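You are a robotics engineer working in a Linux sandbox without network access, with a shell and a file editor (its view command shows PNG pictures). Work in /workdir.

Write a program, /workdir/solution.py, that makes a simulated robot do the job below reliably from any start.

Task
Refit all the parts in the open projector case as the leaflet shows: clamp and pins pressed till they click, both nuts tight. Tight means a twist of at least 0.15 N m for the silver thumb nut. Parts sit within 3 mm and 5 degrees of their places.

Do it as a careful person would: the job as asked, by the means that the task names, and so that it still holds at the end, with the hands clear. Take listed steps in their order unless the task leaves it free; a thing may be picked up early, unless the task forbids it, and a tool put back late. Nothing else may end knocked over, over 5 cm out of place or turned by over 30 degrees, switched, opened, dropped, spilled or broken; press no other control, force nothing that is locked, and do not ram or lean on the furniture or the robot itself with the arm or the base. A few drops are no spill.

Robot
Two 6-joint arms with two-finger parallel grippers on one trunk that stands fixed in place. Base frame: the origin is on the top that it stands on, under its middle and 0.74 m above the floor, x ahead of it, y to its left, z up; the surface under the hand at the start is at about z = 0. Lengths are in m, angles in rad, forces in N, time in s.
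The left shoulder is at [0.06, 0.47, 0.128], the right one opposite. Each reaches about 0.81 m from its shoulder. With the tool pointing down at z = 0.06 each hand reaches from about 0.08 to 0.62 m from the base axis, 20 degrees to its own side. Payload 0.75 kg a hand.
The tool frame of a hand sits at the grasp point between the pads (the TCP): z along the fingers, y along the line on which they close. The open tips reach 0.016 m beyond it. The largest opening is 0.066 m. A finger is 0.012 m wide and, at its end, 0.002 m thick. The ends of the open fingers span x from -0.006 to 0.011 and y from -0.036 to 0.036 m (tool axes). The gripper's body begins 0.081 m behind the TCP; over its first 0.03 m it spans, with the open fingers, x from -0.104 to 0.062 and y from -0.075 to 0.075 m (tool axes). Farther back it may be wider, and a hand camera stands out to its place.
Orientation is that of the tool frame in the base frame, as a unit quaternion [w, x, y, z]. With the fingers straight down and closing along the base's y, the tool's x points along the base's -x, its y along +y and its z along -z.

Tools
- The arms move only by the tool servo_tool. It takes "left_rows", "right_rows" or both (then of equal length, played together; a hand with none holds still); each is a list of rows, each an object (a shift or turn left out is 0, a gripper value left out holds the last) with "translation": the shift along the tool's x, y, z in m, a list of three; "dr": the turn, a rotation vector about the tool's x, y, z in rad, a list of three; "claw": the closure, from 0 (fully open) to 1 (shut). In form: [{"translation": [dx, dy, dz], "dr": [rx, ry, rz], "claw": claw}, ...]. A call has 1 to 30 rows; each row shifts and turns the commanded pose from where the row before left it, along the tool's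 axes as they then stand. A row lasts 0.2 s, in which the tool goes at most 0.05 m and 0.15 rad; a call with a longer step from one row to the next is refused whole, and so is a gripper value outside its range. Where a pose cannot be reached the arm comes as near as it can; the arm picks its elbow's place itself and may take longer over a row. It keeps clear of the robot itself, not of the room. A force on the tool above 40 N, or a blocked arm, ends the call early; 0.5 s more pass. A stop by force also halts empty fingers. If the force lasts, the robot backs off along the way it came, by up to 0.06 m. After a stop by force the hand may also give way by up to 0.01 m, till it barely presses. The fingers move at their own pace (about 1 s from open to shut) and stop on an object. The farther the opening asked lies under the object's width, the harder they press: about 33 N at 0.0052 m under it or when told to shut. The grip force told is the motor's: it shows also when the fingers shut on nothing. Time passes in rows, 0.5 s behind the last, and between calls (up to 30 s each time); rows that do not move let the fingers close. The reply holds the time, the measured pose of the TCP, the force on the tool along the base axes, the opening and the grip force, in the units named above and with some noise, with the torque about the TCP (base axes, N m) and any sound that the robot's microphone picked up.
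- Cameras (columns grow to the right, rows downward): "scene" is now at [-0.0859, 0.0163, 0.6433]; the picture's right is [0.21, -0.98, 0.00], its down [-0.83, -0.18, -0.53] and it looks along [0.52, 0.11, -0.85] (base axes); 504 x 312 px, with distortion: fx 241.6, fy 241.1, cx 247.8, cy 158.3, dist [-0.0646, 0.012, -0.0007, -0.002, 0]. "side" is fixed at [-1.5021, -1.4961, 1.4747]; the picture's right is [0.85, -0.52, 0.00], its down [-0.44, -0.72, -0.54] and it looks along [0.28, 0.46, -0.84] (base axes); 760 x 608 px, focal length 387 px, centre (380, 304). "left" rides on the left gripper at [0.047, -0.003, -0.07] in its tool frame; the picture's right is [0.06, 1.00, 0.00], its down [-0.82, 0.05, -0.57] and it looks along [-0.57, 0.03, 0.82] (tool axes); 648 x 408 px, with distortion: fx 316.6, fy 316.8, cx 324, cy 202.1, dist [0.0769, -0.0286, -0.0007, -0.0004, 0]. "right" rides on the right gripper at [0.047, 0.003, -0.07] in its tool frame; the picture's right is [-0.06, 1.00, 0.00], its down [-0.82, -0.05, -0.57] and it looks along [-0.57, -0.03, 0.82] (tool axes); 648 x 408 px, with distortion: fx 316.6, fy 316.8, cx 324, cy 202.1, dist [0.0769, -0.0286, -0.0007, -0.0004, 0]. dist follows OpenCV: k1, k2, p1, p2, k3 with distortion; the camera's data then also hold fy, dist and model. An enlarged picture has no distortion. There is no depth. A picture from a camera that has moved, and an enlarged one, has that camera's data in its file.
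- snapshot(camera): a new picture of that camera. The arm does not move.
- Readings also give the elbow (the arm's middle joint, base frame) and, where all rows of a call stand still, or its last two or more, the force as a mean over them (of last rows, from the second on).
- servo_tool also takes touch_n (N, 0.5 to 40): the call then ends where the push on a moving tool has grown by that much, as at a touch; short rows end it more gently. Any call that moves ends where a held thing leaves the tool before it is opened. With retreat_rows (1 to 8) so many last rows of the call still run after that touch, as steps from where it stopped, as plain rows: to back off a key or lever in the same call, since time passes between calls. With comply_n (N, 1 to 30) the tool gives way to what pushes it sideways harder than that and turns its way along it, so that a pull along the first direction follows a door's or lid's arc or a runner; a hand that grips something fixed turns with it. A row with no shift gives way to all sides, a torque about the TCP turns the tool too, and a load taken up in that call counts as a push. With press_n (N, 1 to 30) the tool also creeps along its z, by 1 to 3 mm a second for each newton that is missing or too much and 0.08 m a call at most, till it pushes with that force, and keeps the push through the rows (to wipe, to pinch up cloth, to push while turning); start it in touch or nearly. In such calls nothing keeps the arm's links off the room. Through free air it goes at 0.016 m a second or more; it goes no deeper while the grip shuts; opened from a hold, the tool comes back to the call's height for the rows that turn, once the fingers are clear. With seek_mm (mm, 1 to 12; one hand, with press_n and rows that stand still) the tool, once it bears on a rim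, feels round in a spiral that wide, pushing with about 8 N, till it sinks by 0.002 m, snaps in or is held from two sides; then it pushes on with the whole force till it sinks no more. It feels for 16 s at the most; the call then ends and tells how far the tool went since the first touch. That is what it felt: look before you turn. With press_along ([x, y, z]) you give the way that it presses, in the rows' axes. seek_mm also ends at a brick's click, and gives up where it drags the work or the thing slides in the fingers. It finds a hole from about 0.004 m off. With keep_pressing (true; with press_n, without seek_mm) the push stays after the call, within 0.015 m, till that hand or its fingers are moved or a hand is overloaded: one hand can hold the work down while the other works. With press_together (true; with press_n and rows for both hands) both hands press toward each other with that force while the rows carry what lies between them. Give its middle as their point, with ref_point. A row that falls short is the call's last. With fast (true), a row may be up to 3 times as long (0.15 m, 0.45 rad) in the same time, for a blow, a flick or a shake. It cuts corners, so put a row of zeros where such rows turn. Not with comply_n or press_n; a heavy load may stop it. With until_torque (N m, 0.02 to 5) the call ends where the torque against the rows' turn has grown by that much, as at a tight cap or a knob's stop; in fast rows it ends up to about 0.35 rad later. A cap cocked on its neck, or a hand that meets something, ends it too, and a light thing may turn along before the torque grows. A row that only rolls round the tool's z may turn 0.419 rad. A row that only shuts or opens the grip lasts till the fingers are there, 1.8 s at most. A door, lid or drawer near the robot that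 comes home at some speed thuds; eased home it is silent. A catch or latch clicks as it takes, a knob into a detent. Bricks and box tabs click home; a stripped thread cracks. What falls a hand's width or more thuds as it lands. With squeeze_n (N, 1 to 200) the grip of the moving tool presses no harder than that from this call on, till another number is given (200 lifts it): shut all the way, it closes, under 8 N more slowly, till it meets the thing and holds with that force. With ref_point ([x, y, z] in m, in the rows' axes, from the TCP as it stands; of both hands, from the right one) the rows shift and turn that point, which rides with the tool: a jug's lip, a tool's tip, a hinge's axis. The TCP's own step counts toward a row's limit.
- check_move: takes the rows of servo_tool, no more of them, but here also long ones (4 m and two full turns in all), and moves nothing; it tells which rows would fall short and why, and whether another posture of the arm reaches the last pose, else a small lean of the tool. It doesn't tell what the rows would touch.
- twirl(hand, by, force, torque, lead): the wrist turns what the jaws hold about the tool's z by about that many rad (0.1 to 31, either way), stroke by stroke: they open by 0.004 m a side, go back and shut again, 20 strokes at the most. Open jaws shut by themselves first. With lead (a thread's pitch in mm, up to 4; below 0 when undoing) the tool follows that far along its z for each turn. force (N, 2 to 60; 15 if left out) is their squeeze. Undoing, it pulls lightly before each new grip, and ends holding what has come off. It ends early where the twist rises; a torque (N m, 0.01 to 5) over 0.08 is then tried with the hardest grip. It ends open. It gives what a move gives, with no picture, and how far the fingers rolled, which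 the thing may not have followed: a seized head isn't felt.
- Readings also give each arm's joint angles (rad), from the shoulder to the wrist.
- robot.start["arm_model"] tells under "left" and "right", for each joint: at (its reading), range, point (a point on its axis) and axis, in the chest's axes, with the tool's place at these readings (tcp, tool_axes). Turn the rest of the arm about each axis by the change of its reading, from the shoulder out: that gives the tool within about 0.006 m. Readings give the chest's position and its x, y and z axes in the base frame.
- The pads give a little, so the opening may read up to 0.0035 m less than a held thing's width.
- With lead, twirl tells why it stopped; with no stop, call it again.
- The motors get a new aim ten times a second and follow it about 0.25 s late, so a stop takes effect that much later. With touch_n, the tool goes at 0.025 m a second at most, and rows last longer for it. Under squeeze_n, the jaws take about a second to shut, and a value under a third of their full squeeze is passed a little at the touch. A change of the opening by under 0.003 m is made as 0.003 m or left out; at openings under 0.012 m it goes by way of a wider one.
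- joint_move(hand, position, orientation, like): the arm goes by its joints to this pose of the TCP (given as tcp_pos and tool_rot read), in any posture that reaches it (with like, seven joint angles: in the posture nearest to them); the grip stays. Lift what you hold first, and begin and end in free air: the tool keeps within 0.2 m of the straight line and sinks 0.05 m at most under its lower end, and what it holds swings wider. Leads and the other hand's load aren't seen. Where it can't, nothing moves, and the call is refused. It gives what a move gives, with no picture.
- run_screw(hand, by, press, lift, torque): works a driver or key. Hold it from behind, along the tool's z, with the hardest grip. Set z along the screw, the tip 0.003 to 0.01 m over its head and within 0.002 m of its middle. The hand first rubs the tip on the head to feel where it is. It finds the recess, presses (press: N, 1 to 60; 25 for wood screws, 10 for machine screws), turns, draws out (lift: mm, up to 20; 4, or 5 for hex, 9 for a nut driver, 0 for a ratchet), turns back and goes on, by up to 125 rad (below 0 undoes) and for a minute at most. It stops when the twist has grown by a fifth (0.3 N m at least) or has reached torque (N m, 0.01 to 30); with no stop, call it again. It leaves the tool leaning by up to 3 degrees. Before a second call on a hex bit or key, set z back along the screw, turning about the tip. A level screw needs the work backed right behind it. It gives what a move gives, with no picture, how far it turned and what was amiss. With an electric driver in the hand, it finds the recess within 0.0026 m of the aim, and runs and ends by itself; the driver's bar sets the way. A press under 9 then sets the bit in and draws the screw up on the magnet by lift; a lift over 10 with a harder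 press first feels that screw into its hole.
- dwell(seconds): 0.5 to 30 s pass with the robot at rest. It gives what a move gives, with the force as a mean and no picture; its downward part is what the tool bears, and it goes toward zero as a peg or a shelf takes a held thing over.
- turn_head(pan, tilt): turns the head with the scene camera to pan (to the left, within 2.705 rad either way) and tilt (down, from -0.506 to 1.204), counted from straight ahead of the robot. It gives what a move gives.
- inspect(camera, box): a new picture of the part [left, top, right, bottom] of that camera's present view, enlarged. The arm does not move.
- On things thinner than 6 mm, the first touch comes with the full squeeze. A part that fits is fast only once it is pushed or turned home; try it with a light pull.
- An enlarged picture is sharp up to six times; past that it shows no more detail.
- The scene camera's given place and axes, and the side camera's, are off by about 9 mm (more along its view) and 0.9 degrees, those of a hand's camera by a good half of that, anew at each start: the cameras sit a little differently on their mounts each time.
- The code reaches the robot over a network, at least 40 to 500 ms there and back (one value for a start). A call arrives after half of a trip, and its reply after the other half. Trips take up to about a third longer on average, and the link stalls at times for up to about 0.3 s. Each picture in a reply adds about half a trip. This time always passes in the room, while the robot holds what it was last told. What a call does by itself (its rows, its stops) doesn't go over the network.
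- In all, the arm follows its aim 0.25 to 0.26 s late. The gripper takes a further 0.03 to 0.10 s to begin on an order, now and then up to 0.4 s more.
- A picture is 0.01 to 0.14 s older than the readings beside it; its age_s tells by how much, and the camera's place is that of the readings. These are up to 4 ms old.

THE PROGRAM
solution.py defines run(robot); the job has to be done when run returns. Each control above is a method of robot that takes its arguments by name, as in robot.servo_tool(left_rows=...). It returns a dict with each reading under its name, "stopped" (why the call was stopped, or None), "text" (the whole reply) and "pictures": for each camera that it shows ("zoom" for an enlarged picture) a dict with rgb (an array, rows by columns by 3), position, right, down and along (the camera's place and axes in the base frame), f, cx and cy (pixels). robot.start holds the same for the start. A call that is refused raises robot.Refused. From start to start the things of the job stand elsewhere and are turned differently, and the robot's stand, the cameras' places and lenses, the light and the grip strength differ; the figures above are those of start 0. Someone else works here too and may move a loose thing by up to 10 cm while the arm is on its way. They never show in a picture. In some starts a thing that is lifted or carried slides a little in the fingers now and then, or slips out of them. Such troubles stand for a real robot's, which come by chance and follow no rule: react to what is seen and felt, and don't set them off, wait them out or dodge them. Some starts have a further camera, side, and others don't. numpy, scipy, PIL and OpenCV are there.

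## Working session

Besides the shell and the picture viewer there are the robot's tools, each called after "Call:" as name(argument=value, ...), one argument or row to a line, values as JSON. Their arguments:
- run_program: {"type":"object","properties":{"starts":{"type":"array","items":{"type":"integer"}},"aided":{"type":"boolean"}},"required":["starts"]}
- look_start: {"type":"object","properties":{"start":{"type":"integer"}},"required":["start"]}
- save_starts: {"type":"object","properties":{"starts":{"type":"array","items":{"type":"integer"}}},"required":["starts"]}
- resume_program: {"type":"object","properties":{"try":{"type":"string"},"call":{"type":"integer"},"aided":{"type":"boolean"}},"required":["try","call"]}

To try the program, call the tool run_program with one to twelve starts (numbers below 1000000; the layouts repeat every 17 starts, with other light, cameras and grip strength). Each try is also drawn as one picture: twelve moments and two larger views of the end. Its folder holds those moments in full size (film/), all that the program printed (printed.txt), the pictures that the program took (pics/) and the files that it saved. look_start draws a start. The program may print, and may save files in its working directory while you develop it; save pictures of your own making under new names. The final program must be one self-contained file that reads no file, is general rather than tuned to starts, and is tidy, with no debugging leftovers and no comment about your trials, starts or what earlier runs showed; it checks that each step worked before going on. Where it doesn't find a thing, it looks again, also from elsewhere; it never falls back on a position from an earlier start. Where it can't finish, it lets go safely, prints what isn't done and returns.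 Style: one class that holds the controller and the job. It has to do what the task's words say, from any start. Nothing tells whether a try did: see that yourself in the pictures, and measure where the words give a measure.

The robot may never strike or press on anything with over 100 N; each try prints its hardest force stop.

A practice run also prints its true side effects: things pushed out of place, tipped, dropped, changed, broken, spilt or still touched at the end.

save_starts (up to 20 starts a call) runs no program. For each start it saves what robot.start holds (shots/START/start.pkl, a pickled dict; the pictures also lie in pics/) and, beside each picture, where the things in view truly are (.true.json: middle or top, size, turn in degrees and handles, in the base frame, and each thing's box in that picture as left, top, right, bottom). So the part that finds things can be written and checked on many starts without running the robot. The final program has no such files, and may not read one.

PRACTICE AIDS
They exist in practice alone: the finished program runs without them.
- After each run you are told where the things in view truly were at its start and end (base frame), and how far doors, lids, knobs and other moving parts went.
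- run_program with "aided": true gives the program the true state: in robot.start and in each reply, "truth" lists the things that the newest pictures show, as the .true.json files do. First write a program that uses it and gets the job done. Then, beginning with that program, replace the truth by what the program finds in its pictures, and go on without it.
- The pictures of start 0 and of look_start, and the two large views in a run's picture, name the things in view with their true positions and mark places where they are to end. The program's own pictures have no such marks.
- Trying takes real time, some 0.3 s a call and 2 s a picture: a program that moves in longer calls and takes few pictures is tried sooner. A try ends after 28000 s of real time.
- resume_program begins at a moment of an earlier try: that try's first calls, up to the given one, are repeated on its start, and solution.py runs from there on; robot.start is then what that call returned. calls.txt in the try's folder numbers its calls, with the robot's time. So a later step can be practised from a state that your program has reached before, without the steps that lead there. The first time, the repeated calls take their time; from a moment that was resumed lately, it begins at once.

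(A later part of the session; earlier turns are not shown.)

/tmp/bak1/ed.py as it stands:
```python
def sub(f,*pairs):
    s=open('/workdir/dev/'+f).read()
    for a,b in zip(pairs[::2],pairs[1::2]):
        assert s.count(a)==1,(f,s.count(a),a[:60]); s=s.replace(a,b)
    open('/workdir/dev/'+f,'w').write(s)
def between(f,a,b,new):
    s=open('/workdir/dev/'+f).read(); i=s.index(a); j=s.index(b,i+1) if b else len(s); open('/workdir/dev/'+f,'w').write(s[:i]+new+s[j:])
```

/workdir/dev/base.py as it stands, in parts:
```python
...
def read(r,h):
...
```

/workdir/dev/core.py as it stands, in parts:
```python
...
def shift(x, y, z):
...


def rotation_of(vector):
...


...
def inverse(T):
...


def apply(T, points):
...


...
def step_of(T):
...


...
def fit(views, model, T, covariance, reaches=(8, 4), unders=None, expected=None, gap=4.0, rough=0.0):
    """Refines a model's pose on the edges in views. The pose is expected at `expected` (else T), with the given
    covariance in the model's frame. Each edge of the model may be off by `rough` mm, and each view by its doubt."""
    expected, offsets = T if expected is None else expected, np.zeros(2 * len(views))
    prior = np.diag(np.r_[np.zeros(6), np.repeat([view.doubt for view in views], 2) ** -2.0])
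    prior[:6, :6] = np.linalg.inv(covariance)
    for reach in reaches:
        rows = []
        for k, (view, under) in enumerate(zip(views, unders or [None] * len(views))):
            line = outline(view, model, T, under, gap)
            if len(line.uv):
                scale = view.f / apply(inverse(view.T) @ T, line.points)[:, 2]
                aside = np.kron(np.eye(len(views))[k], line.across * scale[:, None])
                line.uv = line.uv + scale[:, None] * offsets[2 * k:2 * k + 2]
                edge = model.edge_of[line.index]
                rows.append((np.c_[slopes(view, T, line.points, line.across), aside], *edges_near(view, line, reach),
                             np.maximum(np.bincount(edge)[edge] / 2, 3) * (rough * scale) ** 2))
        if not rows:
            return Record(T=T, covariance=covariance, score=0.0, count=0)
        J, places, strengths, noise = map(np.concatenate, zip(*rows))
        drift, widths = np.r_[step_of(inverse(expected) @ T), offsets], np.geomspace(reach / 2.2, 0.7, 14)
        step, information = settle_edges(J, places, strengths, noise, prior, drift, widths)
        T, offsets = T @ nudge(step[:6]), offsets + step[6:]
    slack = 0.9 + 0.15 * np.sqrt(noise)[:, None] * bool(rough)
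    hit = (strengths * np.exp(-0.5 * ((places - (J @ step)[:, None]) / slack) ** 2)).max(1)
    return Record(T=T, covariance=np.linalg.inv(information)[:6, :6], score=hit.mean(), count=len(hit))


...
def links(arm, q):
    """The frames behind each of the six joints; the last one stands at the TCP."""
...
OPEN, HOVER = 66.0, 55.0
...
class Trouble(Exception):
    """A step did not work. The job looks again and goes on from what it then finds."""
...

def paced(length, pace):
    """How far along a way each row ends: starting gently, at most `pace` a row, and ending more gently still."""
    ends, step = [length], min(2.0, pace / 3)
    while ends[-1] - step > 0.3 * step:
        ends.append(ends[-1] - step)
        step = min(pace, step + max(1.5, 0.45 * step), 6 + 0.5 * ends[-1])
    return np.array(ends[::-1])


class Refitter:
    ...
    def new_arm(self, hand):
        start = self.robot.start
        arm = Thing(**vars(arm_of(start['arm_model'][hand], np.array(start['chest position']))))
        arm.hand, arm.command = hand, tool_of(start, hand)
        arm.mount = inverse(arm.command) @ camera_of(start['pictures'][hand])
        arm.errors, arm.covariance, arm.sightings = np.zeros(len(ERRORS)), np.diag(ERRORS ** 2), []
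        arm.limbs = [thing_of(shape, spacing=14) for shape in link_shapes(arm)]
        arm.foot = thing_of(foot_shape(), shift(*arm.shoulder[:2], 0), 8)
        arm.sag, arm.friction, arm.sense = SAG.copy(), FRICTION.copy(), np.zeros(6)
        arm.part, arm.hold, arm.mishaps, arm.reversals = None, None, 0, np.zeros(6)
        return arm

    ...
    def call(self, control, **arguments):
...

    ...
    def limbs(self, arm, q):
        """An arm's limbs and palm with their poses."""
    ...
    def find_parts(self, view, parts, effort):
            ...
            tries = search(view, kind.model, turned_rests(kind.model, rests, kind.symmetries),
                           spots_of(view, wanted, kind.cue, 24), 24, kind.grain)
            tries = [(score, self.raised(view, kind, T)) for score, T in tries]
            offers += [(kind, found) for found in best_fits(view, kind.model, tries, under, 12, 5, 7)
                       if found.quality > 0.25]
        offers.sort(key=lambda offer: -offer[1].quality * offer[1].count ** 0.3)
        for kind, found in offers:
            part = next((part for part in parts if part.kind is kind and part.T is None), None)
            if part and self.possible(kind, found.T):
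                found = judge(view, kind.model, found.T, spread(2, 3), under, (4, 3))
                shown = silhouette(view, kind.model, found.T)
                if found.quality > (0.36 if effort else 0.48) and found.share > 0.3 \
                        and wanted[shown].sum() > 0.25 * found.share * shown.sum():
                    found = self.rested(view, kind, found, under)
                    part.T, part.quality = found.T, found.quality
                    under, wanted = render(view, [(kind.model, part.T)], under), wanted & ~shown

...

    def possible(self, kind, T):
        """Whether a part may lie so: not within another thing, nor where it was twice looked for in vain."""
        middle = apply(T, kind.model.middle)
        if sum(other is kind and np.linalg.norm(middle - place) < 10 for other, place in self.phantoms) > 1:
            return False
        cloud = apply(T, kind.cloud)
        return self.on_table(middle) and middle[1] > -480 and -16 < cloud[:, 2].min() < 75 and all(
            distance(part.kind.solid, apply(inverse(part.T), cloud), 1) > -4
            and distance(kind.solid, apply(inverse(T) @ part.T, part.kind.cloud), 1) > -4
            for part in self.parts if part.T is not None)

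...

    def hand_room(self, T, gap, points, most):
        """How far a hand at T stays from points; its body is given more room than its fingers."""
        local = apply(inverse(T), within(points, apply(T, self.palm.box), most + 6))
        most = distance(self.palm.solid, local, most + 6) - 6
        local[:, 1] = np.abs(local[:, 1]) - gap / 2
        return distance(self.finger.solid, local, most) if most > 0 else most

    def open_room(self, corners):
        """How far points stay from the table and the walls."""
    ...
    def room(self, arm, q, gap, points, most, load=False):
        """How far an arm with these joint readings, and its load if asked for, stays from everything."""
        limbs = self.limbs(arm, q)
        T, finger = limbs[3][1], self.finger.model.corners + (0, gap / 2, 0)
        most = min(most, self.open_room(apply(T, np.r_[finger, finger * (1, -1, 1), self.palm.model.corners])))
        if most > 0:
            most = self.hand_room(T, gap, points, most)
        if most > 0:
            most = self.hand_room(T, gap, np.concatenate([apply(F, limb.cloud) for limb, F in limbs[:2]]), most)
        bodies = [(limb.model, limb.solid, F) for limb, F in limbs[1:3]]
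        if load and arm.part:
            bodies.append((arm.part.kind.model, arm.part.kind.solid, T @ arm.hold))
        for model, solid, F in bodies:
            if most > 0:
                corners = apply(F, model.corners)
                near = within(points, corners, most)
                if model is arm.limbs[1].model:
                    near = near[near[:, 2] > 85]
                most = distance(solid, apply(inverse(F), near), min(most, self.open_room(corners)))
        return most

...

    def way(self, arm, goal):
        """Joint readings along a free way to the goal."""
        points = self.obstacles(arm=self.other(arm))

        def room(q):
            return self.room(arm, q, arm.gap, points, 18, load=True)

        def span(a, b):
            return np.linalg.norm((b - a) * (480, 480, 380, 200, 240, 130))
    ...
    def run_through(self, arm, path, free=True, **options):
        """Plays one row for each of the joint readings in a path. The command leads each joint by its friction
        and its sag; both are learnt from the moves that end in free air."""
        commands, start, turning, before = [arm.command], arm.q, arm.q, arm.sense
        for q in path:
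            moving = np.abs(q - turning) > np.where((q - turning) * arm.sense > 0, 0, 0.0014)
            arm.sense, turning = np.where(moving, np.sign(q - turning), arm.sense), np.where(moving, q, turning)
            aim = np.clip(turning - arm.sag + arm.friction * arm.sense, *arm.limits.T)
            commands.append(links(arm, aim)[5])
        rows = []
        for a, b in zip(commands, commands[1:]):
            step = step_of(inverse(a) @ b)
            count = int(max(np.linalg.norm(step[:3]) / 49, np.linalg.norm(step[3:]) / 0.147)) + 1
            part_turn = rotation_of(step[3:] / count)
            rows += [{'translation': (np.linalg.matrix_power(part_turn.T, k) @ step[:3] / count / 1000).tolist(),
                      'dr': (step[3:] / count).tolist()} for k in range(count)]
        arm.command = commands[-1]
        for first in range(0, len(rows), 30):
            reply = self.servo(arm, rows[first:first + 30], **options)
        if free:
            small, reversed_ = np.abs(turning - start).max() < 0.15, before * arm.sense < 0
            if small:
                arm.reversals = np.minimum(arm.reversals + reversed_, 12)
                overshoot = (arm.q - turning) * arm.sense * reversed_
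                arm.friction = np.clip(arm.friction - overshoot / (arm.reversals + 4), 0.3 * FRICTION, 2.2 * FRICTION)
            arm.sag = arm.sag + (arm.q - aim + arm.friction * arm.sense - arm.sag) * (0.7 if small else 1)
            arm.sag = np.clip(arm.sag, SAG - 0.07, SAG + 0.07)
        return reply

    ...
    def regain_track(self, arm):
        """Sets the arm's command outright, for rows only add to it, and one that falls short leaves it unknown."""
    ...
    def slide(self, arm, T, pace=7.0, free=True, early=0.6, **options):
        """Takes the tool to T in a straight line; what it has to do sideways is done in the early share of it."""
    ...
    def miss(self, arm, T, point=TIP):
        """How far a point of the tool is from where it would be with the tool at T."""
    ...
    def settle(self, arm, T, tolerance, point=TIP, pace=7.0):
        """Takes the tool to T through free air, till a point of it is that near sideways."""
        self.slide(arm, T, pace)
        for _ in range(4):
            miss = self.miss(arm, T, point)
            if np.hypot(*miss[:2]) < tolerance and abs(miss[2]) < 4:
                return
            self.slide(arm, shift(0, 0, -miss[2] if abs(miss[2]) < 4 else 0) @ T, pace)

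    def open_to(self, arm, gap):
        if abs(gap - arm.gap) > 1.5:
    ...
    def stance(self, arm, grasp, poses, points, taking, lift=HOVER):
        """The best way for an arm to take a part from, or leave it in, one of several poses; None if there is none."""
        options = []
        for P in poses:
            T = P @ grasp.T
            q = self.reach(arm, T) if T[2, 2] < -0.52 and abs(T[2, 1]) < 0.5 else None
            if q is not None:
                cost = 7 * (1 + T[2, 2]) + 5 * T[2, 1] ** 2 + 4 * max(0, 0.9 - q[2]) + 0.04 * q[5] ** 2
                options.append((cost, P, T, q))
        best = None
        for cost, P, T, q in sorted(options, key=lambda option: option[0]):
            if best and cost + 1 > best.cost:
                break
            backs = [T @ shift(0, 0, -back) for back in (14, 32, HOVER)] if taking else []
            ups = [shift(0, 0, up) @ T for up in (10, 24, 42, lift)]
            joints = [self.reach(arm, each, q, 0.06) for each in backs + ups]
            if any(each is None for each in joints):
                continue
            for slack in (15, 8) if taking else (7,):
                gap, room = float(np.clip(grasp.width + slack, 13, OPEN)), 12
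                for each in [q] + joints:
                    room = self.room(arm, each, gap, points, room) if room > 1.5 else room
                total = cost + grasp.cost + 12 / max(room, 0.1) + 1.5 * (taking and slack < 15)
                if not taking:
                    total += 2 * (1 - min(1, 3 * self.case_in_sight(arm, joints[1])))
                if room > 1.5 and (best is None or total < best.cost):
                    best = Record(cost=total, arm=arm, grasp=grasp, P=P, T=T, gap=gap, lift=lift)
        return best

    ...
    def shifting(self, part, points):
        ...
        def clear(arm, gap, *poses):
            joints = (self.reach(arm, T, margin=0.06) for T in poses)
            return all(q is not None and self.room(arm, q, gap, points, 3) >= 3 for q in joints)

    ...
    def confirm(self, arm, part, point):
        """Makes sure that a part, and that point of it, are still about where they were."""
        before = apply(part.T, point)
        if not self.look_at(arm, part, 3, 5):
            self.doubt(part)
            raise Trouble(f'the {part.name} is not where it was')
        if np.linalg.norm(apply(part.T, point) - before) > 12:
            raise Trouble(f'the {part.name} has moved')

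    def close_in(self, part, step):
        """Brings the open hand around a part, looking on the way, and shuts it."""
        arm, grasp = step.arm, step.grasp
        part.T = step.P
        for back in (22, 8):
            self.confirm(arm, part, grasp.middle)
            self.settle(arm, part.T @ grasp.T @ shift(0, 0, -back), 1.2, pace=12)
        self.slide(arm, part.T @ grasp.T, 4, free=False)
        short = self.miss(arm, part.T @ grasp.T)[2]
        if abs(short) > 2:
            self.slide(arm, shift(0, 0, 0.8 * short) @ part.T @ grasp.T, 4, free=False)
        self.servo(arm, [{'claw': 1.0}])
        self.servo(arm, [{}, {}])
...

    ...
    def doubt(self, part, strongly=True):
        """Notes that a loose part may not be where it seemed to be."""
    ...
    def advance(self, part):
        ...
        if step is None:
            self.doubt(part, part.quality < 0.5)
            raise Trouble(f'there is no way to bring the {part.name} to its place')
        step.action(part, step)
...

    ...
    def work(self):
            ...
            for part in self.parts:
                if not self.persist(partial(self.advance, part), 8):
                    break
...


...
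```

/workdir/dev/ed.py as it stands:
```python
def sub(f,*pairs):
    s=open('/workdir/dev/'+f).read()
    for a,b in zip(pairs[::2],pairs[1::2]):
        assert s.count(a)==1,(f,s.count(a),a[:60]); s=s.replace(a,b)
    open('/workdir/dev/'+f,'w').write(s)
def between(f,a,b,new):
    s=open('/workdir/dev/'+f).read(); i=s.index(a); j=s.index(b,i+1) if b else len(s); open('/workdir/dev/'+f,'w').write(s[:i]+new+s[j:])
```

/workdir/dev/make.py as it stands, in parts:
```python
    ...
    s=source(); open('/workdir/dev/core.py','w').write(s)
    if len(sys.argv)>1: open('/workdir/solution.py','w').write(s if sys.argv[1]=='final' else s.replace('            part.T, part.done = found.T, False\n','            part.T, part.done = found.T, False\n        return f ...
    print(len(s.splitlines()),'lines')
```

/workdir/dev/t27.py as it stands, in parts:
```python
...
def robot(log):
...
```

```bash
cd /workdir/dev; export OMP_NUM_THREADS=1 OPENBLAS_NUM_THREADS=1; python - <<'E'
from ed import *
sub('job1.py',
"        arm.part, arm.hold, arm.mishaps, arm.reversals = None, None, 0, np.zeros(6)\n",
"        arm.part, arm.hold, arm.mishaps, arm.reversals, arm.barred = None, None, 0, np.zeros(6), []\n",
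"            if part and self.possible(kind, found.T):",
"            if part and self.possible(kind, found):",
'''    def possible(self, kind, T):
        """Whether a part may lie so: not within another thing, nor where it was twice looked for in vain."""
        middle = apply(T, kind.model.middle)
        if sum(other is kind and np.linalg.norm(middle - place) < 10 for other, place in self.phantoms) > 1:
            return False
''','''    def possible(self, kind, found):
        """Whether a part may lie as found: not within another thing, nor where it was often looked for in vain."""
        T, middle = found.T, apply(found.T, kind.model.middle)
        in_vain = sum(other is kind and np.linalg.norm(middle - place) < 10 for other, place in self.phantoms)
        if in_vain > (3 if found.quality > 0.6 else 1):
            return False
''',
'''def paced(length, pace):''','''def rows_through(poses):
    """The rows that take the tool from the first of the poses through the others."""
    rows = []
    for a, b in zip(poses, poses[1:]):
        step = step_of(inverse(a) @ b)
        count = int(max(np.linalg.norm(step[:3]) / 49, np.linalg.norm(step[3:]) / 0.147)) + 1
        part_turn = rotation_of(step[3:] / count)
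        rows += [{'translation': (np.linalg.matrix_power(part_turn.T, k) @ step[:3] / count / 1000).tolist(),
                  'dr': (step[3:] / count).tolist()} for k in range(count)]
    return rows


def paced(length, pace):''')
sub('job1.py','''def rows_through(poses):
    """The rows that take the tool from the first of the poses through the others."""''','''def rows_through(poses, mm=49, rad=0.147):
    """The rows, none longer than given, that take the tool from the first of the poses through the others."""''',
"np.linalg.norm(step[:3]) / 49, np.linalg.norm(step[3:]) / 0.147","np.linalg.norm(step[:3]) / mm, np.linalg.norm(step[3:]) / rad")
between('job2.py','        rows = []\n        for a, b in zip(commands','        for first in range(0, len(rows), 30):','        rows, arm.command = rows_through(commands), commands[-1]\n')
sub('job2.py','''    def way(self, arm, goal):''','''    def allowed(self, arm, q):
        """Whether the robot lets an arm take these joint readings. It is asked if the hand comes near its body."""
        hand = apply(links(arm, q)[5], self.hand_corners(OPEN))
        if not any(((np.linalg.norm((hand - foot)[:, :2], axis=1) < 140) & (hand[:, 2] < height)).any()
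                   for foot, height in ((arm.shoulder, 120), (0, 220))):
            return True
        poses = [arm.command] + [links(arm, each)[5] for each in np.linspace(arm.q, q, 13)[1:]]
        with suppress(self.robot.Refused):
            reply = self.call('check_move', **{f'{arm.hand}_rows': rows_through(poses, np.inf, np.inf)})
            return 'no clear posture' not in reply['text']
        return True

    def way(self, arm, goal):''',
'''    def hand_room(self, T, gap, points, most):''','''    def hand_corners(self, gap):
        finger = self.finger.model.corners + (0, gap / 2, 0)
        return np.r_[finger, finger * (1, -1, 1), self.palm.model.corners]

    def hand_room(self, T, gap, points, most):''',
'''        T, finger = limbs[3][1], self.finger.model.corners + (0, gap / 2, 0)
        most = min(most, self.open_room(apply(T, np.r_[finger, finger * (1, -1, 1), self.palm.model.corners])))
''','''        T = limbs[3][1]
        most = min(most, self.open_room(apply(T, self.hand_corners(gap))))
''',
'''                return
            self.slide(arm, shift(0, 0, -miss[2] if abs(miss[2]) < 4 else 0) @ T, pace)
''','''                return
            if np.linalg.norm(miss) > 25:
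                break
            self.slide(arm, shift(0, 0, -miss[2] if abs(miss[2]) < 4 else 0) @ T, pace)
        if np.linalg.norm(self.miss(arm, T, point)) > 10:
            arm.barred.append(arm.q)
            self.regain_track(arm)
            raise Trouble(f'the {arm.hand} arm is held short of its goal')
''')
sub('job3.py',
'''                options.append((cost, P, T, q))''','''                options.append((cost + 4 * sum(np.abs(q - each).max() < 0.25 for each in arm.barred), P, T, q))''',
'''                if room > 1.5 and (best is None or total < best.cost):''','''                if room > 1.5 and (best is None or total < best.cost) and self.allowed(arm, q):''',
'''self.room(arm, q, gap, points, 3) >= 3 for q in joints)''','''self.room(arm, q, gap, points, 3) >= 3 and self.allowed(arm, q) for q in joints)''')
sub('job4.py',"        if abs(short) > 2:","        if 2 < abs(short) < 10:",
'''            self.doubt(part)
            raise Trouble(f'the fingers did not get''','''            self.doubt(part, part.quality < 0.5)
            raise Trouble(f'the fingers did not get''',
"partial(self.advance, part), 8)","partial(self.advance, part), 12)")
s=open('trace.txt').read()
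s=s.replace("    def true_miss(self, part):","""    def allowed(self, arm, q):
        n = P.n
        ok = super().allowed(arm, q)
        if P.n > n:
            say('  allowed', arm.hand, ok, links(arm, q)[5][:3, 3])
        return ok

    def true_miss(self, part):""")
open('trace.txt','w').write(s)
E
grep -n "possible(" *.py | grep -v "^core\|^final"; python make.py e1; awk 'length>120' core.py; python -c "import core"; diff final_a.py core.py
```

```text
job1.py:271:            if part and self.possible(kind, found):
job1.py:285:    def possible(self, kind, found):
p1.py:15:            if part and self.possible(kind, found.T):
t71.py:12:for f in best_fits(v,kind.model,tries,under,12,5,7): print('%.2f score %.2f share %.2f n %d'%(f.quality,f.score,f.share,f.count),apply(f.T,kind.model.middle),f.T[2,:3], J.possible(kind,f.T))
2541 lines
            return all(q is not None and self.room(arm, q, gap, points, 3) >= 3 and self.allowed(arm, q) for q in joints)
1132a1133,1144
> def rows_through(poses, mm=49, rad=0.147):
>     """The rows, none longer than given, that take the tool from the first of the poses through the others."""
>     rows = []
>     for a, b in zip(poses, poses[1:]):
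>         step = step_of(inverse(a) @ b)
>         count = int(max(np.linalg.norm(step[:3]) / mm, np.linalg.norm(step[3:]) / rad)) + 1
>         part_turn = rotation_of(step[3:] / count)
>         rows += [{'translation': (np.linalg.matrix_power(part_turn.T, k) @ step[:3] / count / 1000).tolist(),
>                   'dr': (step[3:] / count).tolist()} for k in range(count)]
>     return rows
> 
> 
1169c1181
<         arm.part, arm.hold, arm.mishaps, arm.reversals = None, None, 0, np.zeros(6)
---
>         arm.part, arm.hold, arm.mishaps, arm.reversals, arm.barred = None, None, 0, np.zeros(6), []
1342c1354
<             if part and self.possible(kind, found.T):
---
>             if part and self.possible(kind, found):
1356,1359c1368,1372
<     def possible(self, kind, T):
<         """Whether a part may lie so: not within another thing, nor where it was twice looked for in vain."""
<         middle = apply(T, kind.model.middle)
<         if sum(other is kind and np.linalg.norm(middle - place) < 10 for other, place in self.phantoms) > 1:
---
>     def possible(self, kind, found):
>         """Whether a part may lie as found: not within another thing, nor where it was often looked for in vain."""
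>         T, middle = found.T, apply(found.T, kind.model.middle)
>         in_vain = sum(other is kind and np.linalg.norm(middle - place) < 10 for other, place in self.phantoms)
>         if in_vain > (3 if found.quality > 0.6 else 1):
1417a1431,1434
>     def hand_corners(self, gap):
>         finger = self.finger.model.corners + (0, gap / 2, 0)
>         return np.r_[finger, finger * (1, -1, 1), self.palm.model.corners]
> 
1432,1433c1449,1450
<         T, finger = limbs[3][1], self.finger.model.corners + (0, gap / 2, 0)
<         most = min(most, self.open_room(apply(T, np.r_[finger, finger * (1, -1, 1), self.palm.model.corners])))
---
>         T = limbs[3][1]
>         most = min(most, self.open_room(apply(T, self.hand_corners(gap))))
1456a1474,1485
>     def allowed(self, arm, q):
>         """Whether the robot lets an arm take these joint readings. It is asked if the hand comes near its body."""
>         hand = apply(links(arm, q)[5], self.hand_corners(OPEN))
>         if not any(((np.linalg.norm((hand - foot)[:, :2], axis=1) < 140) & (hand[:, 2] < height)).any()
>                    for foot, height in ((arm.shoulder, 120), (0, 220))):
>             return True
>         poses = [arm.command] + [links(arm, each)[5] for each in np.linspace(arm.q, q, 13)[1:]]
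>         with suppress(self.robot.Refused):
>             reply = self.call('check_move', **{f'{arm.hand}_rows': rows_through(poses, np.inf, np.inf)})
>             return 'no clear posture' not in reply['text']
>         return True
> 
1522,1529c1551
<         rows = []
<         for a, b in zip(commands, commands[1:]):
<             step = step_of(inverse(a) @ b)
<             count = int(max(np.linalg.norm(step[:3]) / 49, np.linalg.norm(step[3:]) / 0.147)) + 1
<             part_turn = rotation_of(step[3:] / count)
<             rows += [{'translation': (np.linalg.matrix_power(part_turn.T, k) @ step[:3] / count / 1000).tolist(),
<                       'dr': (step[3:] / count).tolist()} for k in range(count)]
<         arm.command = commands[-1]
---
>         rows, arm.command = rows_through(commands), commands[-1]
1630a1653,1654
>             if np.linalg.norm(miss) > 25:
>                 break
1631a1656,1659
>         if np.linalg.norm(self.miss(arm, T, point)) > 10:
>             arm.barred.append(arm.q)
>             self.regain_track(arm)
>             raise Trouble(f'the {arm.hand} arm is held short of its goal')
1752c1780
<                 options.append((cost, P, T, q))
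---
>                 options.append((cost + 4 * sum(np.abs(q - each).max() < 0.25 for each in arm.barred), P, T, q))
1769c1797
<                 if room > 1.5 and (best is None or total < best.cost):
---
>                 if room > 1.5 and (best is None or total < best.cost) and self.allowed(arm, q):
1888c1916
<             return all(q is not None and self.room(arm, q, gap, points, 3) >= 3 for q in joints)
---
>             return all(q is not None and self.room(arm, q, gap, points, 3) >= 3 and self.allowed(arm, q) for q in joints)
2044c2072
<         if abs(short) > 2:
---
>         if 2 < abs(short) < 10:
2052c2080
<             self.doubt(part)
---
>             self.doubt(part, part.quality < 0.5)
2501c2529
<                 if not self.persist(partial(self.advance, part), 8):
---
>                 if not self.persist(partial(self.advance, part), 12):
```

```bash
cd /workdir/dev; export OMP_NUM_THREADS=1 OPENBLAS_NUM_THREADS=1; python - <<'E'
from ed import *
sub('job3.py','''self.room(arm, q, gap, points, 3) >= 3 and self.allowed(arm, q) for q in joints)''','''self.room(arm, q, gap, points, 3) >= 3 and self.allowed(arm, q)
                       for q in joints)''')
E
python make.py e1; awk 'length>120' core.py; python -c "import core"
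```

```text
2542 lines
```

Call:
run_program(
  starts=[2016,3003,3004,3005,3006],
)

```text
start 2016: the program ran to its end; ended at 1270 s after 1471 calls; force stops 0; side effects: none; picture: runs/040_start2016/film.png
truly, at the start (base frame, m): open projector case middle [0.324, 0.23, 0.038], turned -92.0 degrees; blue fresnel lens middle [0.249, 0.514, 0.034], turned -93.0 degrees; red heat glass middle [0.253, 0.601, 0.034], turned -93.0 degrees; green picture panel middle [0.247, 0.47, 0.034], turned -93.0 degrees; yellow fresnel lens middle [0.251, 0.557, 0.034], turned -93.0 degrees; orange folding mirror middle [0.334, 0.51, 0.034], turned -93.0 degrees; white air filter middle [0.339, 0.597, 0.033], turned -93.0 degrees; cooling fan middle [0.492, 0.281, 0.025], turned 48.0 degrees; brown power board middle [0.113, 0.339, 0.01], turned 27.0 degrees; finned lamp block middle [0.542, 0.569, 0.025], turned -43.0 degrees; light funnel middle [0.534, 0.482, 0.024], turned 112.0 degrees; lens barrel middle [0.273, -0.02, 0.032], turned 154.0 degrees; optics cover middle [0.461, -0.125, 0.01], turned 19.0 degrees; green main board middle [0.382, -0.262, 0.009], turned 86.0 degrees; round speaker middle [0.529, 0.013, 0.012], turned 177.0 degrees; round speaker middle [0.505, -0.31, 0.012], turned -38.0 degrees
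truly, at the end (base frame, m): open projector case middle [0.324, 0.23, 0.038], turned -92.0 degrees; blue fresnel lens middle [0.381, 0.273, 0.034], turned -92.0 degrees; red heat glass middle [0.38, 0.249, 0.034], turned 88.0 degrees; green picture panel middle [0.379, 0.225, 0.034], turned -92.0 degrees; yellow fresnel lens middle [0.378, 0.201, 0.034], turned 88.0 degrees; orange folding mirror middle [0.375, 0.128, 0.034], turned -47.0 degrees; white air filter middle [0.313, 0.376, 0.033], turned -92.0 degrees; cooling fan middle [0.31, 0.343, 0.033], turned 88.0 degrees; brown power board middle [0.113, 0.339, 0.01], turned 27.0 degrees; finned lamp block middle [0.385, 0.361, 0.033], turned -92.0 degrees; light funnel middle [0.383, 0.315, 0.032], turned -93.0 degrees; lens barrel middle [0.248, 0.134, 0.035], turned -92.0 degrees; optics cover middle [0.461, -0.125, 0.01], turned 19.0 degrees; green main board middle [0.382, -0.262, 0.009], turned 86.0 degrees; round speaker middle [0.529, 0.013, 0.012], turned 177.0 degrees; round speaker middle [0.505, -0.31, 0.012], turned -38.0 degrees
Not fitted: power board, first speaker, second speaker, main board, first pin, second pin, cover, first nut, second nut.

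start 3003: the program ran to its end; ended at 2645 s after 2838 calls; force stops 0; side effects: none; picture: runs/040_start3003/film.png
truly, at the start (base frame, m): open projector case middle [0.35, 0.19, 0.038], turned -90.0 degrees; blue fresnel lens middle [0.233, 0.479, 0.034], turned -87.0 degrees; red heat glass middle [0.228, 0.567, 0.034], turned -87.0 degrees; green picture panel middle [0.235, 0.435, 0.034], turned -87.0 degrees; yellow fresnel lens middle [0.231, 0.523, 0.034], turned -87.0 degrees; orange folding mirror middle [0.319, 0.484, 0.034], turned -87.0 degrees; white air filter middle [0.314, 0.572, 0.033], turned -87.0 degrees; cooling fan middle [0.513, 0.24, 0.025], turned 151.0 degrees; brown power board middle [0.087, 0.204, 0.01], turned 40.0 degrees; finned lamp block middle [0.51, 0.448, 0.025], turned 148.0 degrees; light funnel middle [0.43, 0.538, 0.024], turned -79.0 degrees; lens barrel middle [0.294, -0.065, 0.029], turned 10.0 degrees; optics cover middle [0.453, -0.082, 0.01], turned -89.0 degrees; green main board middle [0.594, -0.161, 0.009], turned -120.0 degrees; round speaker middle [0.403, -0.231, 0.012], turned 23.0 degrees; round speaker middle [0.511, 0.018, 0.012], turned -117.0 degrees
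truly, at the end (base frame, m): open projector case middle [0.35, 0.19, 0.038], turned -90.0 degrees; blue fresnel lens middle [0.405, 0.235, 0.034], turned -90.0 degrees; red heat glass middle [0.405, 0.21, 0.034], turned 90.0 degrees; green picture panel middle [0.405, 0.186, 0.034], turned -90.0 degrees; yellow fresnel lens middle [0.405, 0.163, 0.034], turned -90.0 degrees; orange folding mirror middle [0.404, 0.09, 0.034], turned -45.0 degrees; white air filter middle [0.332, 0.335, 0.033], turned 90.0 degrees; cooling fan middle [0.332, 0.302, 0.033], turned 90.0 degrees; brown power board middle [0.256, 0.196, 0.034], turned 180.0 degrees; finned lamp block middle [0.405, 0.323, 0.033], turned -90.0 degrees; light funnel middle [0.405, 0.277, 0.032], turned -90.0 degrees; lens barrel middle [0.278, 0.09, 0.035], turned -90.0 degrees; optics cover middle [0.404, 0.199, 0.07], turned 89.0 degrees; green main board middle [0.304, 0.195, 0.037], turned -90.0 degrees; round speaker middle [0.265, 0.322, 0.02], turned -158.0 degrees; round speaker middle [0.266, 0.268, 0.02], turned -100.0 degrees
All parts are fitted. The clamp and the pins have clicked; the nuts bore 0.25 and 0.26 N m.

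start 3004: the program ran to its end; ended at 3361 s after 3720 calls; force stops 0; side effects: none; picture: runs/040_start3004/film.png
truly, at the start (base frame, m): open projector case middle [0.35, 0.17, 0.038], turned -90.0 degrees; blue fresnel lens middle [0.272, 0.489, 0.034], turned -99.0 degrees; red heat glass middle [0.285, 0.576, 0.034], turned -99.0 degrees; green picture panel middle [0.265, 0.446, 0.034], turned -99.0 degrees; yellow fresnel lens middle [0.278, 0.533, 0.034], turned -99.0 degrees; orange folding mirror middle [0.357, 0.476, 0.034], turned -99.0 degrees; white air filter middle [0.37, 0.563, 0.033], turned -99.0 degrees; cooling fan middle [0.576, 0.437, 0.025], turned 54.0 degrees; brown power board middle [0.498, 0.306, 0.01], turned 92.0 degrees; finned lamp block middle [0.66, 0.447, 0.025], turned 173.0 degrees; light funnel middle [0.518, 0.22, 0.024], turned 63.0 degrees; lens barrel middle [0.133, 0.249, 0.024], turned -153.0 degrees; optics cover middle [0.476, -0.083, 0.01], turned -101.0 degrees; green main board middle [0.496, -0.207, 0.009], turned -173.0 degrees; round speaker middle [0.378, -0.184, 0.012], turned -93.0 degrees; round speaker middle [0.143, -0.173, 0.012], turned 77.0 degrees
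truly, at the end (base frame, m): open projector case middle [0.35, 0.171, 0.038], turned -90.0 degrees; blue fresnel lens middle [0.404, 0.216, 0.034], turned -90.0 degrees; red heat glass middle [0.405, 0.192, 0.034], turned -90.0 degrees; green picture panel middle [0.404, 0.168, 0.034], turned -90.0 degrees; yellow fresnel lens middle [0.405, 0.144, 0.034], turned -90.0 degrees; orange folding mirror middle [0.405, 0.071, 0.034], turned -45.0 degrees; white air filter middle [0.331, 0.316, 0.033], turned 90.0 degrees; cooling fan middle [0.331, 0.282, 0.033], turned -90.0 degrees; brown power board middle [0.255, 0.175, 0.034], turned -180.0 degrees; finned lamp block middle [0.404, 0.304, 0.033], turned -90.0 degrees; light funnel middle [0.405, 0.257, 0.032], turned -90.0 degrees; lens barrel middle [0.278, 0.07, 0.035], turned -90.0 degrees; optics cover middle [0.406, 0.179, 0.07], turned -90.0 degrees; green main board middle [0.304, 0.175, 0.037], turned 90.0 degrees; round speaker middle [0.264, 0.248, 0.02], turned -8.0 degrees; round speaker middle [0.265, 0.301, 0.02], turned -162.0 degrees
All parts are fitted. The clamp and the pins have clicked; the nuts bore 0.25 and 0.26 N m.

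start 3005: the program ran to its end; ended at 2279 s after 2484 calls; force stops 0; side effects: none; picture: runs/040_start3005/film.png
truly, at the start (base frame, m): open projector case middle [0.307, 0.2, 0.038], turned 8.0 degrees; blue fresnel lens middle [0.214, 0.441, 0.034], turned -92.0 degrees; red heat glass middle [0.217, 0.529, 0.034], turned -92.0 degrees; green picture panel middle [0.213, 0.397, 0.034], turned -92.0 degrees; yellow fresnel lens middle [0.216, 0.485, 0.034], turned -92.0 degrees; orange folding mirror middle [0.3, 0.438, 0.034], turned -92.0 degrees; white air filter middle [0.303, 0.526, 0.033], turned -92.0 degrees; cooling fan middle [0.239, 0.59, 0.025], turned -71.0 degrees; brown power board middle [0.554, 0.533, 0.01], turned -156.0 degrees; finned lamp block middle [0.564, 0.444, 0.025], turned 95.0 degrees; light funnel middle [0.419, 0.451, 0.024], turned -124.0 degrees; lens barrel middle [0.291, -0.052, 0.033], turned -40.0 degrees; optics cover middle [0.457, -0.033, 0.01], turned 135.0 degrees; green main board middle [0.527, -0.366, 0.009], turned 11.0 degrees; round speaker middle [0.598, -0.18, 0.012], turned -90.0 degrees; round speaker middle [0.432, -0.209, 0.012], turned -71.0 degrees
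truly, at the end (base frame, m): open projector case middle [0.305, 0.202, 0.038], turned 8.0 degrees; blue fresnel lens middle [0.253, 0.25, 0.034], turned -171.0 degrees; red heat glass middle [0.276, 0.253, 0.034], turned -172.0 degrees; green picture panel middle [0.3, 0.257, 0.034], turned -172.0 degrees; orange folding mirror middle [0.396, 0.27, 0.034], turned 53.0 degrees; white air filter middle [0.164, 0.163, 0.033], turned -171.0 degrees; cooling fan middle [0.197, 0.167, 0.033], turned 9.0 degrees; brown power board middle [0.314, 0.108, 0.034], turned -82.0 degrees; finned lamp block middle [0.165, 0.236, 0.033], turned 8.0 degrees; light funnel middle [0.212, 0.243, 0.032], turned 8.0 degrees; lens barrel middle [0.415, 0.145, 0.035], turned 8.0 degrees; optics cover middle [0.289, 0.254, 0.07], turned -172.0 degrees; green main board middle [0.307, 0.155, 0.037], turned 8.0 degrees; round speaker middle [0.241, 0.106, 0.02], turned -104.0 degrees; round speaker middle [0.187, 0.099, 0.02], turned -113.0 degrees; white lens clamp middle [0.415, 0.142, 0.039], turned -172.0 degrees
All parts are fitted. The clamp and the pins have clicked; the nuts bore 0.27 and 0.25 N m.

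start 3006: the program ran to its end; ended at 2228 s after 2587 calls; force stops 0; side effects: none; picture: runs/040_start3006/film.png
truly, at the start (base frame, m): open projector case middle [0.388, 0.169, 0.038], turned -99.0 degrees; blue fresnel lens middle [0.263, 0.463, 0.034], turned -95.0 degrees; red heat glass middle [0.271, 0.551, 0.034], turned -95.0 degrees; green picture panel middle [0.258, 0.42, 0.034], turned -95.0 degrees; yellow fresnel lens middle [0.267, 0.507, 0.034], turned -95.0 degrees; orange folding mirror middle [0.348, 0.455, 0.034], turned -95.0 degrees; white air filter middle [0.356, 0.543, 0.033], turned -95.0 degrees; cooling fan middle [0.194, 0.353, 0.025], turned -79.0 degrees; brown power board middle [0.479, 0.551, 0.01], turned -103.0 degrees; finned lamp block middle [0.094, 0.27, 0.025], turned 150.0 degrees; light funnel middle [0.457, 0.41, 0.024], turned -130.0 degrees; lens barrel middle [0.201, -0.104, 0.03], turned 144.0 degrees; optics cover middle [0.428, -0.088, 0.01], turned -90.0 degrees; green main board middle [0.322, -0.323, 0.009], turned -61.0 degrees; round speaker middle [0.493, -0.176, 0.012], turned -48.0 degrees; round speaker middle [0.601, -0.151, 0.012], turned -143.0 degrees
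truly, at the end (base frame, m): open projector case middle [0.387, 0.17, 0.038], turned -99.0 degrees; blue fresnel lens middle [0.448, 0.206, 0.034], turned -99.0 degrees; red heat glass middle [0.445, 0.182, 0.034], turned 81.0 degrees; green picture panel middle [0.441, 0.158, 0.034], turned -99.0 degrees; yellow fresnel lens middle [0.437, 0.135, 0.034], turned -99.0 degrees; orange folding mirror middle [0.426, 0.063, 0.034], turned -54.0 degrees; white air filter middle [0.392, 0.316, 0.033], turned -99.0 degrees; cooling fan middle [0.387, 0.283, 0.033], turned -99.0 degrees; brown power board middle [0.296, 0.189, 0.034], turned 171.0 degrees; finned lamp block middle [0.463, 0.292, 0.033], turned -99.0 degrees; light funnel middle [0.456, 0.247, 0.032], turned -99.0 degrees; lens barrel middle [0.301, 0.082, 0.035], turned -99.0 degrees; optics cover middle [0.444, 0.169, 0.07], turned 81.0 degrees; green main board middle [0.343, 0.181, 0.037], turned 81.0 degrees; round speaker middle [0.324, 0.312, 0.02], turned -103.0 degrees; round speaker middle [0.315, 0.26, 0.02], turned -58.0 degrees
All parts are fitted. The clamp and the pins have clicked; the nuts bore 0.25 and 0.25 N m.
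```

```bash
cd /workdir/dev; cp final_a.py ../solution.py; ./sum.sh 040 | cut -c1-1500; grep -c allowed ../runs/040*/trace.txt
```

```text
== 040_start2016
 313:pL 328:fL [330 TROUBLE the left arm was stopped: stopped in row 17 (left hand): the held thing left the tool; the command] [332 LOOK ROUND, missing ['yellow lens']] [351 LOOKED ROUND, missing []] 358:pL 377:hR 402:dR 499:pR 586:dR 611:pL 628:fL -> yellow lens  0.61, 0.3, 0.66
 1173:NONE [1173 TROUBLE there is no way to bring the power board to its place] [1175 LOOK ROUND, missing ['power board']] [1194 LOOKED ROUND, missing []] 1201:NONE [1201 TROUBLE there is no way to bring the power board to its place] [1203 LOOK ROUND, missing ['power board']] [1220 LOOKED ROUND, missing []] 1227:NONE [1227 TROUBLE there is no way to bring the power board to its place] [1229 LOOK ROUND, missing ['power board']] [1246 LOOKED ROUND, missing []] 1255:NONE [1255 TROUBLE there is no way to bring the power board to its place] [1257 LOOK ROUND, missing ['power board']] [1274 LOOKED ROUND, missing []] 1283:NONE [1283 TROUBLE there is no way to bring the power board to its place] [1285 LOOK ROUND, missing ['power board']] [1302 LOOKED ROUND, missing []] 1311:NONE [1311 TROUBLE there is no way to bring the power board to its place] [1313 LOOK ROUND, missing ['power board']] [1330 LOOKED ROUND, missing []] 1337:NONE [1337 TROUBLE there is no way to bring the power board to its place] [1339 LOOK ROUND, missing ['power board']] [1356 LOOKED ROUND, missing []] 1363:NONE [1363 TROUBLE there is no way to bring the power board to its place] [1365 LOOK ROUND, missing ['power board']] [1382 LOOKED ROUND, missing []] 1391:NONE [1391 TROUBLE there is no way to bring the power board to its place] [1393 LOOK ROUND, missing ['power board']] [1410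 LOOKED ROUND, missing []] 1417:NONE [1417 TROUBLE there is no way to bring the power board to its place] [1419 LOOK ROUND, missing ['power 
== 040_start3003
 | end ['2838', '2645']
== 040_start3004
 831:pL 852:dL 863:pL [866 TROUBLE the power board is not where it was] [868 LOOK ROUND, missing ['power board']] [887 LOOKED ROUND, missing []] 892:pR 908:hL 930:fL -> power board  0.67, 0.17, 0.46
 995:pL [1000 TROUBLE the left arm cannot go on in a line] 1003:pL 1016:fL -> second speaker  0.69, 0.24, 0.22
 | end ['3720', '3361']
== 040_start3005
 808:pR 823:fR [833 TROUBLE the right arm cannot go on in a line] 838:hL 862:fL [874 TROUBLE the left arm cannot go on in a line] 879:hR 901:fR -> second speaker  0.78, 0.41, 0.36
 | end ['2484', '2279']
== 040_start3006
 1034:pR 1054:dR 1117:pL [1123 TROUBLE the second speaker is not where it was] [1125 LOOK ROUND, missing ['second speaker']] [1144 LOOKED ROUND, missing []] 1145:pL 1159:fL -> second speaker  0.62, 0.33, 1.43
 1414:pR [1429 TROUBLE the fingers did not get the first pin] [1431 LOOK ROUND, missing ['first pin']] [1451 LOOKED ROUND, missing []] 1511:pR [1525 TROUBLE the fingers did not get the first pin] [1528 LOOK ROUND, missing ['first pin']] [1548 LOOKED ROUND, missing []] 1604:pL 1619:fL -> first pin  1, 0, 0
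 1763:pR [1777 TROUBLE the right arm was stopped: stopped in row 6 (right hand): the held thing left the tool; the comma] [1779 LOOK ROUND, missing ['cover']] [1798 LOOKED ROUND, missing []] 1801:pR 1819:dR 1871:pR 1897:dR 1913:pL 1930:fL -> cover  0.72, 0.53, 0.43
 [2431 CASE MOVED [-0.4 -0.8 0. ] [0. 0. 0.1]] 2438:pL 2457:dL 2469:pL 2483:fL -> second nut  1, 0, 0
 | end ['2587', '2228']
../runs/040_start2016/trace.txt:537
../runs/040_start3003/trace.txt:1411
../runs/040_start3004/trace.txt:2141
../runs/040_start3005/trace.txt:1045
../runs/040_start3006/trace.txt:976
```

```bash
cd /workdir/runs; for d in 040*; do echo $d $(stat -c %y $d/printed.txt | cut -c12-19) $(grep -c "allowed.*False" $d/trace.txt) $(grep -c "allowed.*True" $d/trace.txt); done; ls -ld --time-style=full-iso 040*/ov | cut -c40-; for d in 040_start3003 040_start3004 040_start3005; do echo $d; grep allowed $d/trace.txt | awk '{gsub(/[\[\]]/," "); printf "%s %s %d %d\n",$4,$5,int($6/40)*40,int($7/40)*40}' | sort | uniq -c | sort -rn | head -12; done; awk '$1>=1100 && $1<=1202' 040_start2016/trace.txt | cut -c1-110 | head -90
```

```text
040_start2016 05:43:50 230 307
040_start3003 06:07:19 571 840
040_start3004 06:17:38 1498 643
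040_start3005 06:03:23 531 514
040_start3006 06:03:46 463 513
01 05:43:40.745984741 +0000 040_start2016/ov
01 06:06:08.698034007 +0000 040_start3003/ov
01 06:16:42.634057177 +0000 040_start3004/ov
01 06:02:57.586027022 +0000 040_start3005/ov
01 06:03:16.110027699 +0000 040_start3006/ov
040_start3003
    205 left False 120 0
     85 right True 120 0
     78 left False 80 -40
     76 left False 160 0
     56 left False 120 -80
     54 left True 120 -40
     50 right True 80 0
     46 left False 120 40
     45 left False 80 120
     43 right True 80 -40
     40 left False 120 -40
     36 right True 160 80
040_start3004
    643 left False 120 0
    237 left False 80 -40
    160 left False 80 40
    147 right True 120 0
    146 left False 120 40
    119 left False 80 0
    115 left False 80 80
     71 right True 80 40
     70 right True 80 0
     56 right True 80 -40
     46 right True 120 80
     44 right True 120 40
040_start3005
    108 left False 80 0
    104 left False 120 -40
    101 right True 120 0
     73 right True 80 40
     72 left False 120 0
     70 left False 80 -80
     65 right True 80 0
     52 right True 120 -40
     44 left False 80 -40
     42 left False 160 0
     37 right True 120 -280
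     32 left False 80 120
1101 923 load 0.67 [-0.3  0.   1.1] [ 0.7 -3.9 -0.5]
1102 925   . servo l 4 [329.2 340.9  88.7] F [ 0.4 -0.8  1.9] gap 13.8 g 32.4
1102 925   miss [0.9 0.7 0.8] deg 0.2
1103 926   . servo l 1 [330.8 341.4  88.5] F [-4.7  0.9 -1. ] gap 13.8 g 32.9
1103 926   miss [-0.6  0.2  0.1] deg 0.1
1104 926 case l cam moved [-0.  0.  0.] [ 0. -0.  0.] rest [-0.2  0.1  0.1] [0.2 0.  0.1]
1106 926 load 0.62 [ 0.1  0.  -0.3] [ 0.2 -0.8 -0. ]
1107 928   . servo l 3 [331.4 341.7  84.1] F [ 0.9 -0.9  3. ] gap 13.8 g 33.2
1107 928   miss [-1.3  0.2 -1. ] deg 0.3
1108 929   . servo l 1 [330.2 342.3  83. ] F [ 0.3 -0.6  1.4] gap 13.8 g 32.9
1108 929   miss [-0.  -0.4  0.9] deg 0.2
1109 930   . servo l 2 [329.6 342.   80.1] F [ 0.7 -0.1  2.7] gap 13.8 g 33.3
1109 930   miss [ 0.6 -0.3 -0.4] deg 0.2
1110 932   . servo l 2 [330.  341.4  77.3] F [0.5 0.  1.9] gap 13.8 g 32.9
1110 932   miss [ 0.5  0.2 -0.3] deg 0.2
1111 932   . servo l 2 [330.6 341.6  75.3] F [ 1.  -0.9  1.9] gap 13.8 g 33.5
1111 932   miss [ 0.   0.2 -1.1] deg 0.2
1112 934   . servo l 2 [330.4 341.8  72.9] F [-0.1 -1.   2.3] gap 13.8 g 32.8
1112 934   miss [ 0.1  0.1 -0.7] deg 0.2
1113 934   . servo l 2 [330.6 341.7  70.5] F [ 0.8 -0.1  2.4] gap 13.8 g 33.3
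1113 934   miss [-0.1  0.2 -0.7] deg 0.2
1114 936   . servo l 2 [330.6 341.8  67.4] F [ 1.  -0.7  2. ] gap 13.8 g 32.8
1114 936   miss [-0.3  0.1  0. ] deg 0.2
1115 937   . servo l 2 [330.7 342.   64.1] F [-0.3 -0.5  2.2] gap 13.8 g 33.1
1115 937   miss [-0.5 -0.1  0.1] deg 0.2
1116 938   . servo l 2 [330.9 342.   61.3] F [-0.2  0.1  2.7] gap 13.8 g 33.5
1116 938   miss [-0.8 -0.2 -0.4] deg 0.2
1117 939   . servo l 2 [330.8 342.1  60.3] F [ 0.6  0.3 13.9] gap 13.8 g 32.3
1117 939   miss [-0.9 -0.4 -2.2] deg 0.2
1118 940   . servo l 1 [329.8 342.5  57.6] F [-0.7  0.2  2.3] gap 21.7 g 0.1
1119 942   . servo l 7 [331.9 342.5 102.9] F [ 0.2 -0.8 -4.9] gap 21.7 g 0.0
1119 942   miss [-1.2 -0.5 -0.5] deg 0.4
1120 942 case l cam moved [-0.  0.  0.] [0. 0. 0.] rest [-0.1  0.2  0.3] [ 0.1 -0.1  0. ]
1122 942 PLACED fan True [0.65, 0.24, 0.44]
1123 942 STATE filter [0.9 0.8 1.  0.8 1.2 1.8] [0.8 0.8 0.9 0.6 1.2 1.5]
1124 942   allowed left True [309.7 384.2  61. ]
1125 942   allowed left True [293.4 384.7  60.7]
1125 942 PLAN filter ('pick_up', 'left', 'cost 3.2', 'tilt 0', 'gap', 66.0) 2s
1126 946   . servo l 1 [332.7 342.1 103.9] F [ 0.9 -0.5 -1.7] gap 66.0 g 0.0
1127 947   . joint l [332.8 342.1 104.1] F [ 1.6 -0.9  0. ] gap 66.0 g 0.2
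1128 952   . servo l 18 [335.4 590.6 110.1] F [ 5.5  2.1 -0.3] gap 66.0 g 0.1
1129 952 look filter True 0.55 [-0.   0.7  1.2] [-0.  -0.2  0.3]
1130 954   . servo l 6 [335.8 592.9  75.2] F [-0.3  1.2  2.4] gap 66.0 g 0.1
1130 954   miss [ 1.  -0.6  1. ] deg 0.5
1131 954 look filter True 0.50 [ 0.1  0.  -0.2] [-0.   0.  -0.2]
1132 956   . servo l 4 [337.6 592.4  62.4] F [-0.3  0.2  2.4] gap 66.0 g 0.0
1132 956   miss [-0.9  0.3 -0. ] deg 0.4
1133 957   . servo l 3 [336.3 592.7  54.3] F [-0.5 -0.3  2.8] gap 66.0 g 0.0
1133 957   miss [ 0.2 -0.   0. ] deg 0.4
1134 958   . servo l 1 [336.5 593.   53.3] F [-2.5 -0.6  3.3] gap 50.8 g 32.5
1135 960   . servo l 2 [336.5 593.   53.3] F [-1.9 -1.3  3.4] gap 50.8 g 32.3
1136 962   . servo l 7 [336.7 591.7 108.4] F [ 0.4 -0.5 -3.8] gap 50.8 g 32.1
1136 962   miss [ 0.   0.5 -0.1] deg 0.3
1138 962 load 0.58 [-0.  -0.  -0.1] [0.2 0.1 0. ]
1139 962 STATE filter [0.9 0.8 1.  0.8 1.2 2. ] [0.8 0.8 0.9 0.6 1.2 1.5]
1139 962 PLAN filter ('fit_in', 'left', 'cost 1.7', 'tilt 0', 'gap', 59.0) 0s
1140 964   . joint l [337.1 591.6 108.9] F [2.1 1.  0.1] gap 50.8 g 32.8
1141 967   . servo l 14 [310.4 373.4  95.3] F [0.3 0.2 2.5] gap 50.8 g 33.0
1142 967 case l cam moved [-0. -0. -0.] [ 0. -0.  0.] rest [0.3 0.2 0.3] [-0.  -0.1  0. ]
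1144 967 load 0.59 [-0.  -0.  -0.1] [-0.   0.1 -0.1]
1145 970   . servo l 3 [311.  372.4  84. ] F [ 0.3 -0.5  2. ] gap 50.8 g 33.1
1145 970   miss [ 0.4  0.4 -0.6] deg 0.4
1146 970 case l cam moved [-0. -0.  0.] [ 0. -0.  0.] rest [0.2 0.2 0.3] [-0.  -0.1  0.1]
1148 970 load 0.61 [ 0. -0.  0.] [-0.  -0.1 -0.1]
1149 972   . servo l 3 [310.6 372.6  77.7] F [-0.2 -0.4  2.3] gap 50.8 g 33.3
1149 972   miss [ 0.7  0.2 -0.3] deg 0.4
1150 973   . servo l 1 [310.8 372.7  77.4] F [ 0.5 -0.1  2.2] gap 50.8 g 33.3
1150 973   miss [0.5 0.2 0.3] deg 0.3
1151 974   . servo l 2 [311.2 373.   72.9] F [-1.   0.6  2.4] gap 50.8 g 33.1
1151 974   miss [ 0.4 -0.1  1.3] deg 0.7
1152 975   . servo l 2 [312.  373.   69.6] F [-0.6 -0.4  5.4] gap 50.8 g 33.2
1152 975   miss [-0.4 -0.   0.1] deg 0.4
1153 976   . servo l 2 [311.6 373.2  67. ] F [-1.   0.1  5.7] gap 50.8 g 32.9
1153 976   miss [-0.3 -0.2 -0.6] deg 0.4
1154 977   . servo l 2 [311.8 372.9  64. ] F [-0.3  0.3  6.5] gap 50.8 g 32.3
1154 977   miss [-0.6  0.  -0.2] deg 0.2
1155 978   . servo l 2 [311.8 373.2  61.3] F [-0.8  1.2  6.5] gap 50.8 g 33.2
1155 978   miss [-0.8 -0.2 -0.5] deg 0.3
1156 979   . servo l 2 [311.5 372.8  59.1] F [-0.9 -0.1  6.3] gap 50.8 g 33.6
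1156 979   miss [-0.6  0.2 -1. ] deg 0.3
1157 980   . servo l 2 [311.6 372.7  56.2] F [-0.6  0.5  6.8] gap 50.8 g 32.9
1157 980   miss [-0.7  0.4 -0.3] deg 0.1
1158 981   . servo l 2 [312.  372.8  53.8] F [-3.3  0.7 10.8] gap 50.8 g 32.9
1158 981   miss [-1.1  0.5 -0.8] deg 0.1
1159 982   . servo l 2 [312.1 372.8  53.7] F [-2.6 -0.5 15.1] gap 50.8 g 33.2
1159 982   miss [-1.5  0.6 -3.1] deg 0.1
1160 983   . servo l 2 [312.  372.9  53.7] F [-4.3 -0.3 19. ] gap 50.8 g 33.2
1160 983   miss [-1.7  0.6 -3.2] deg 0.1
1161 984   . servo l 1 [312.  372.9  53.7] F [-4.6  1.  12.8] gap 50.8 g 33.0
1161 984   bear 6 [-0.6  0.2  0.7]
```

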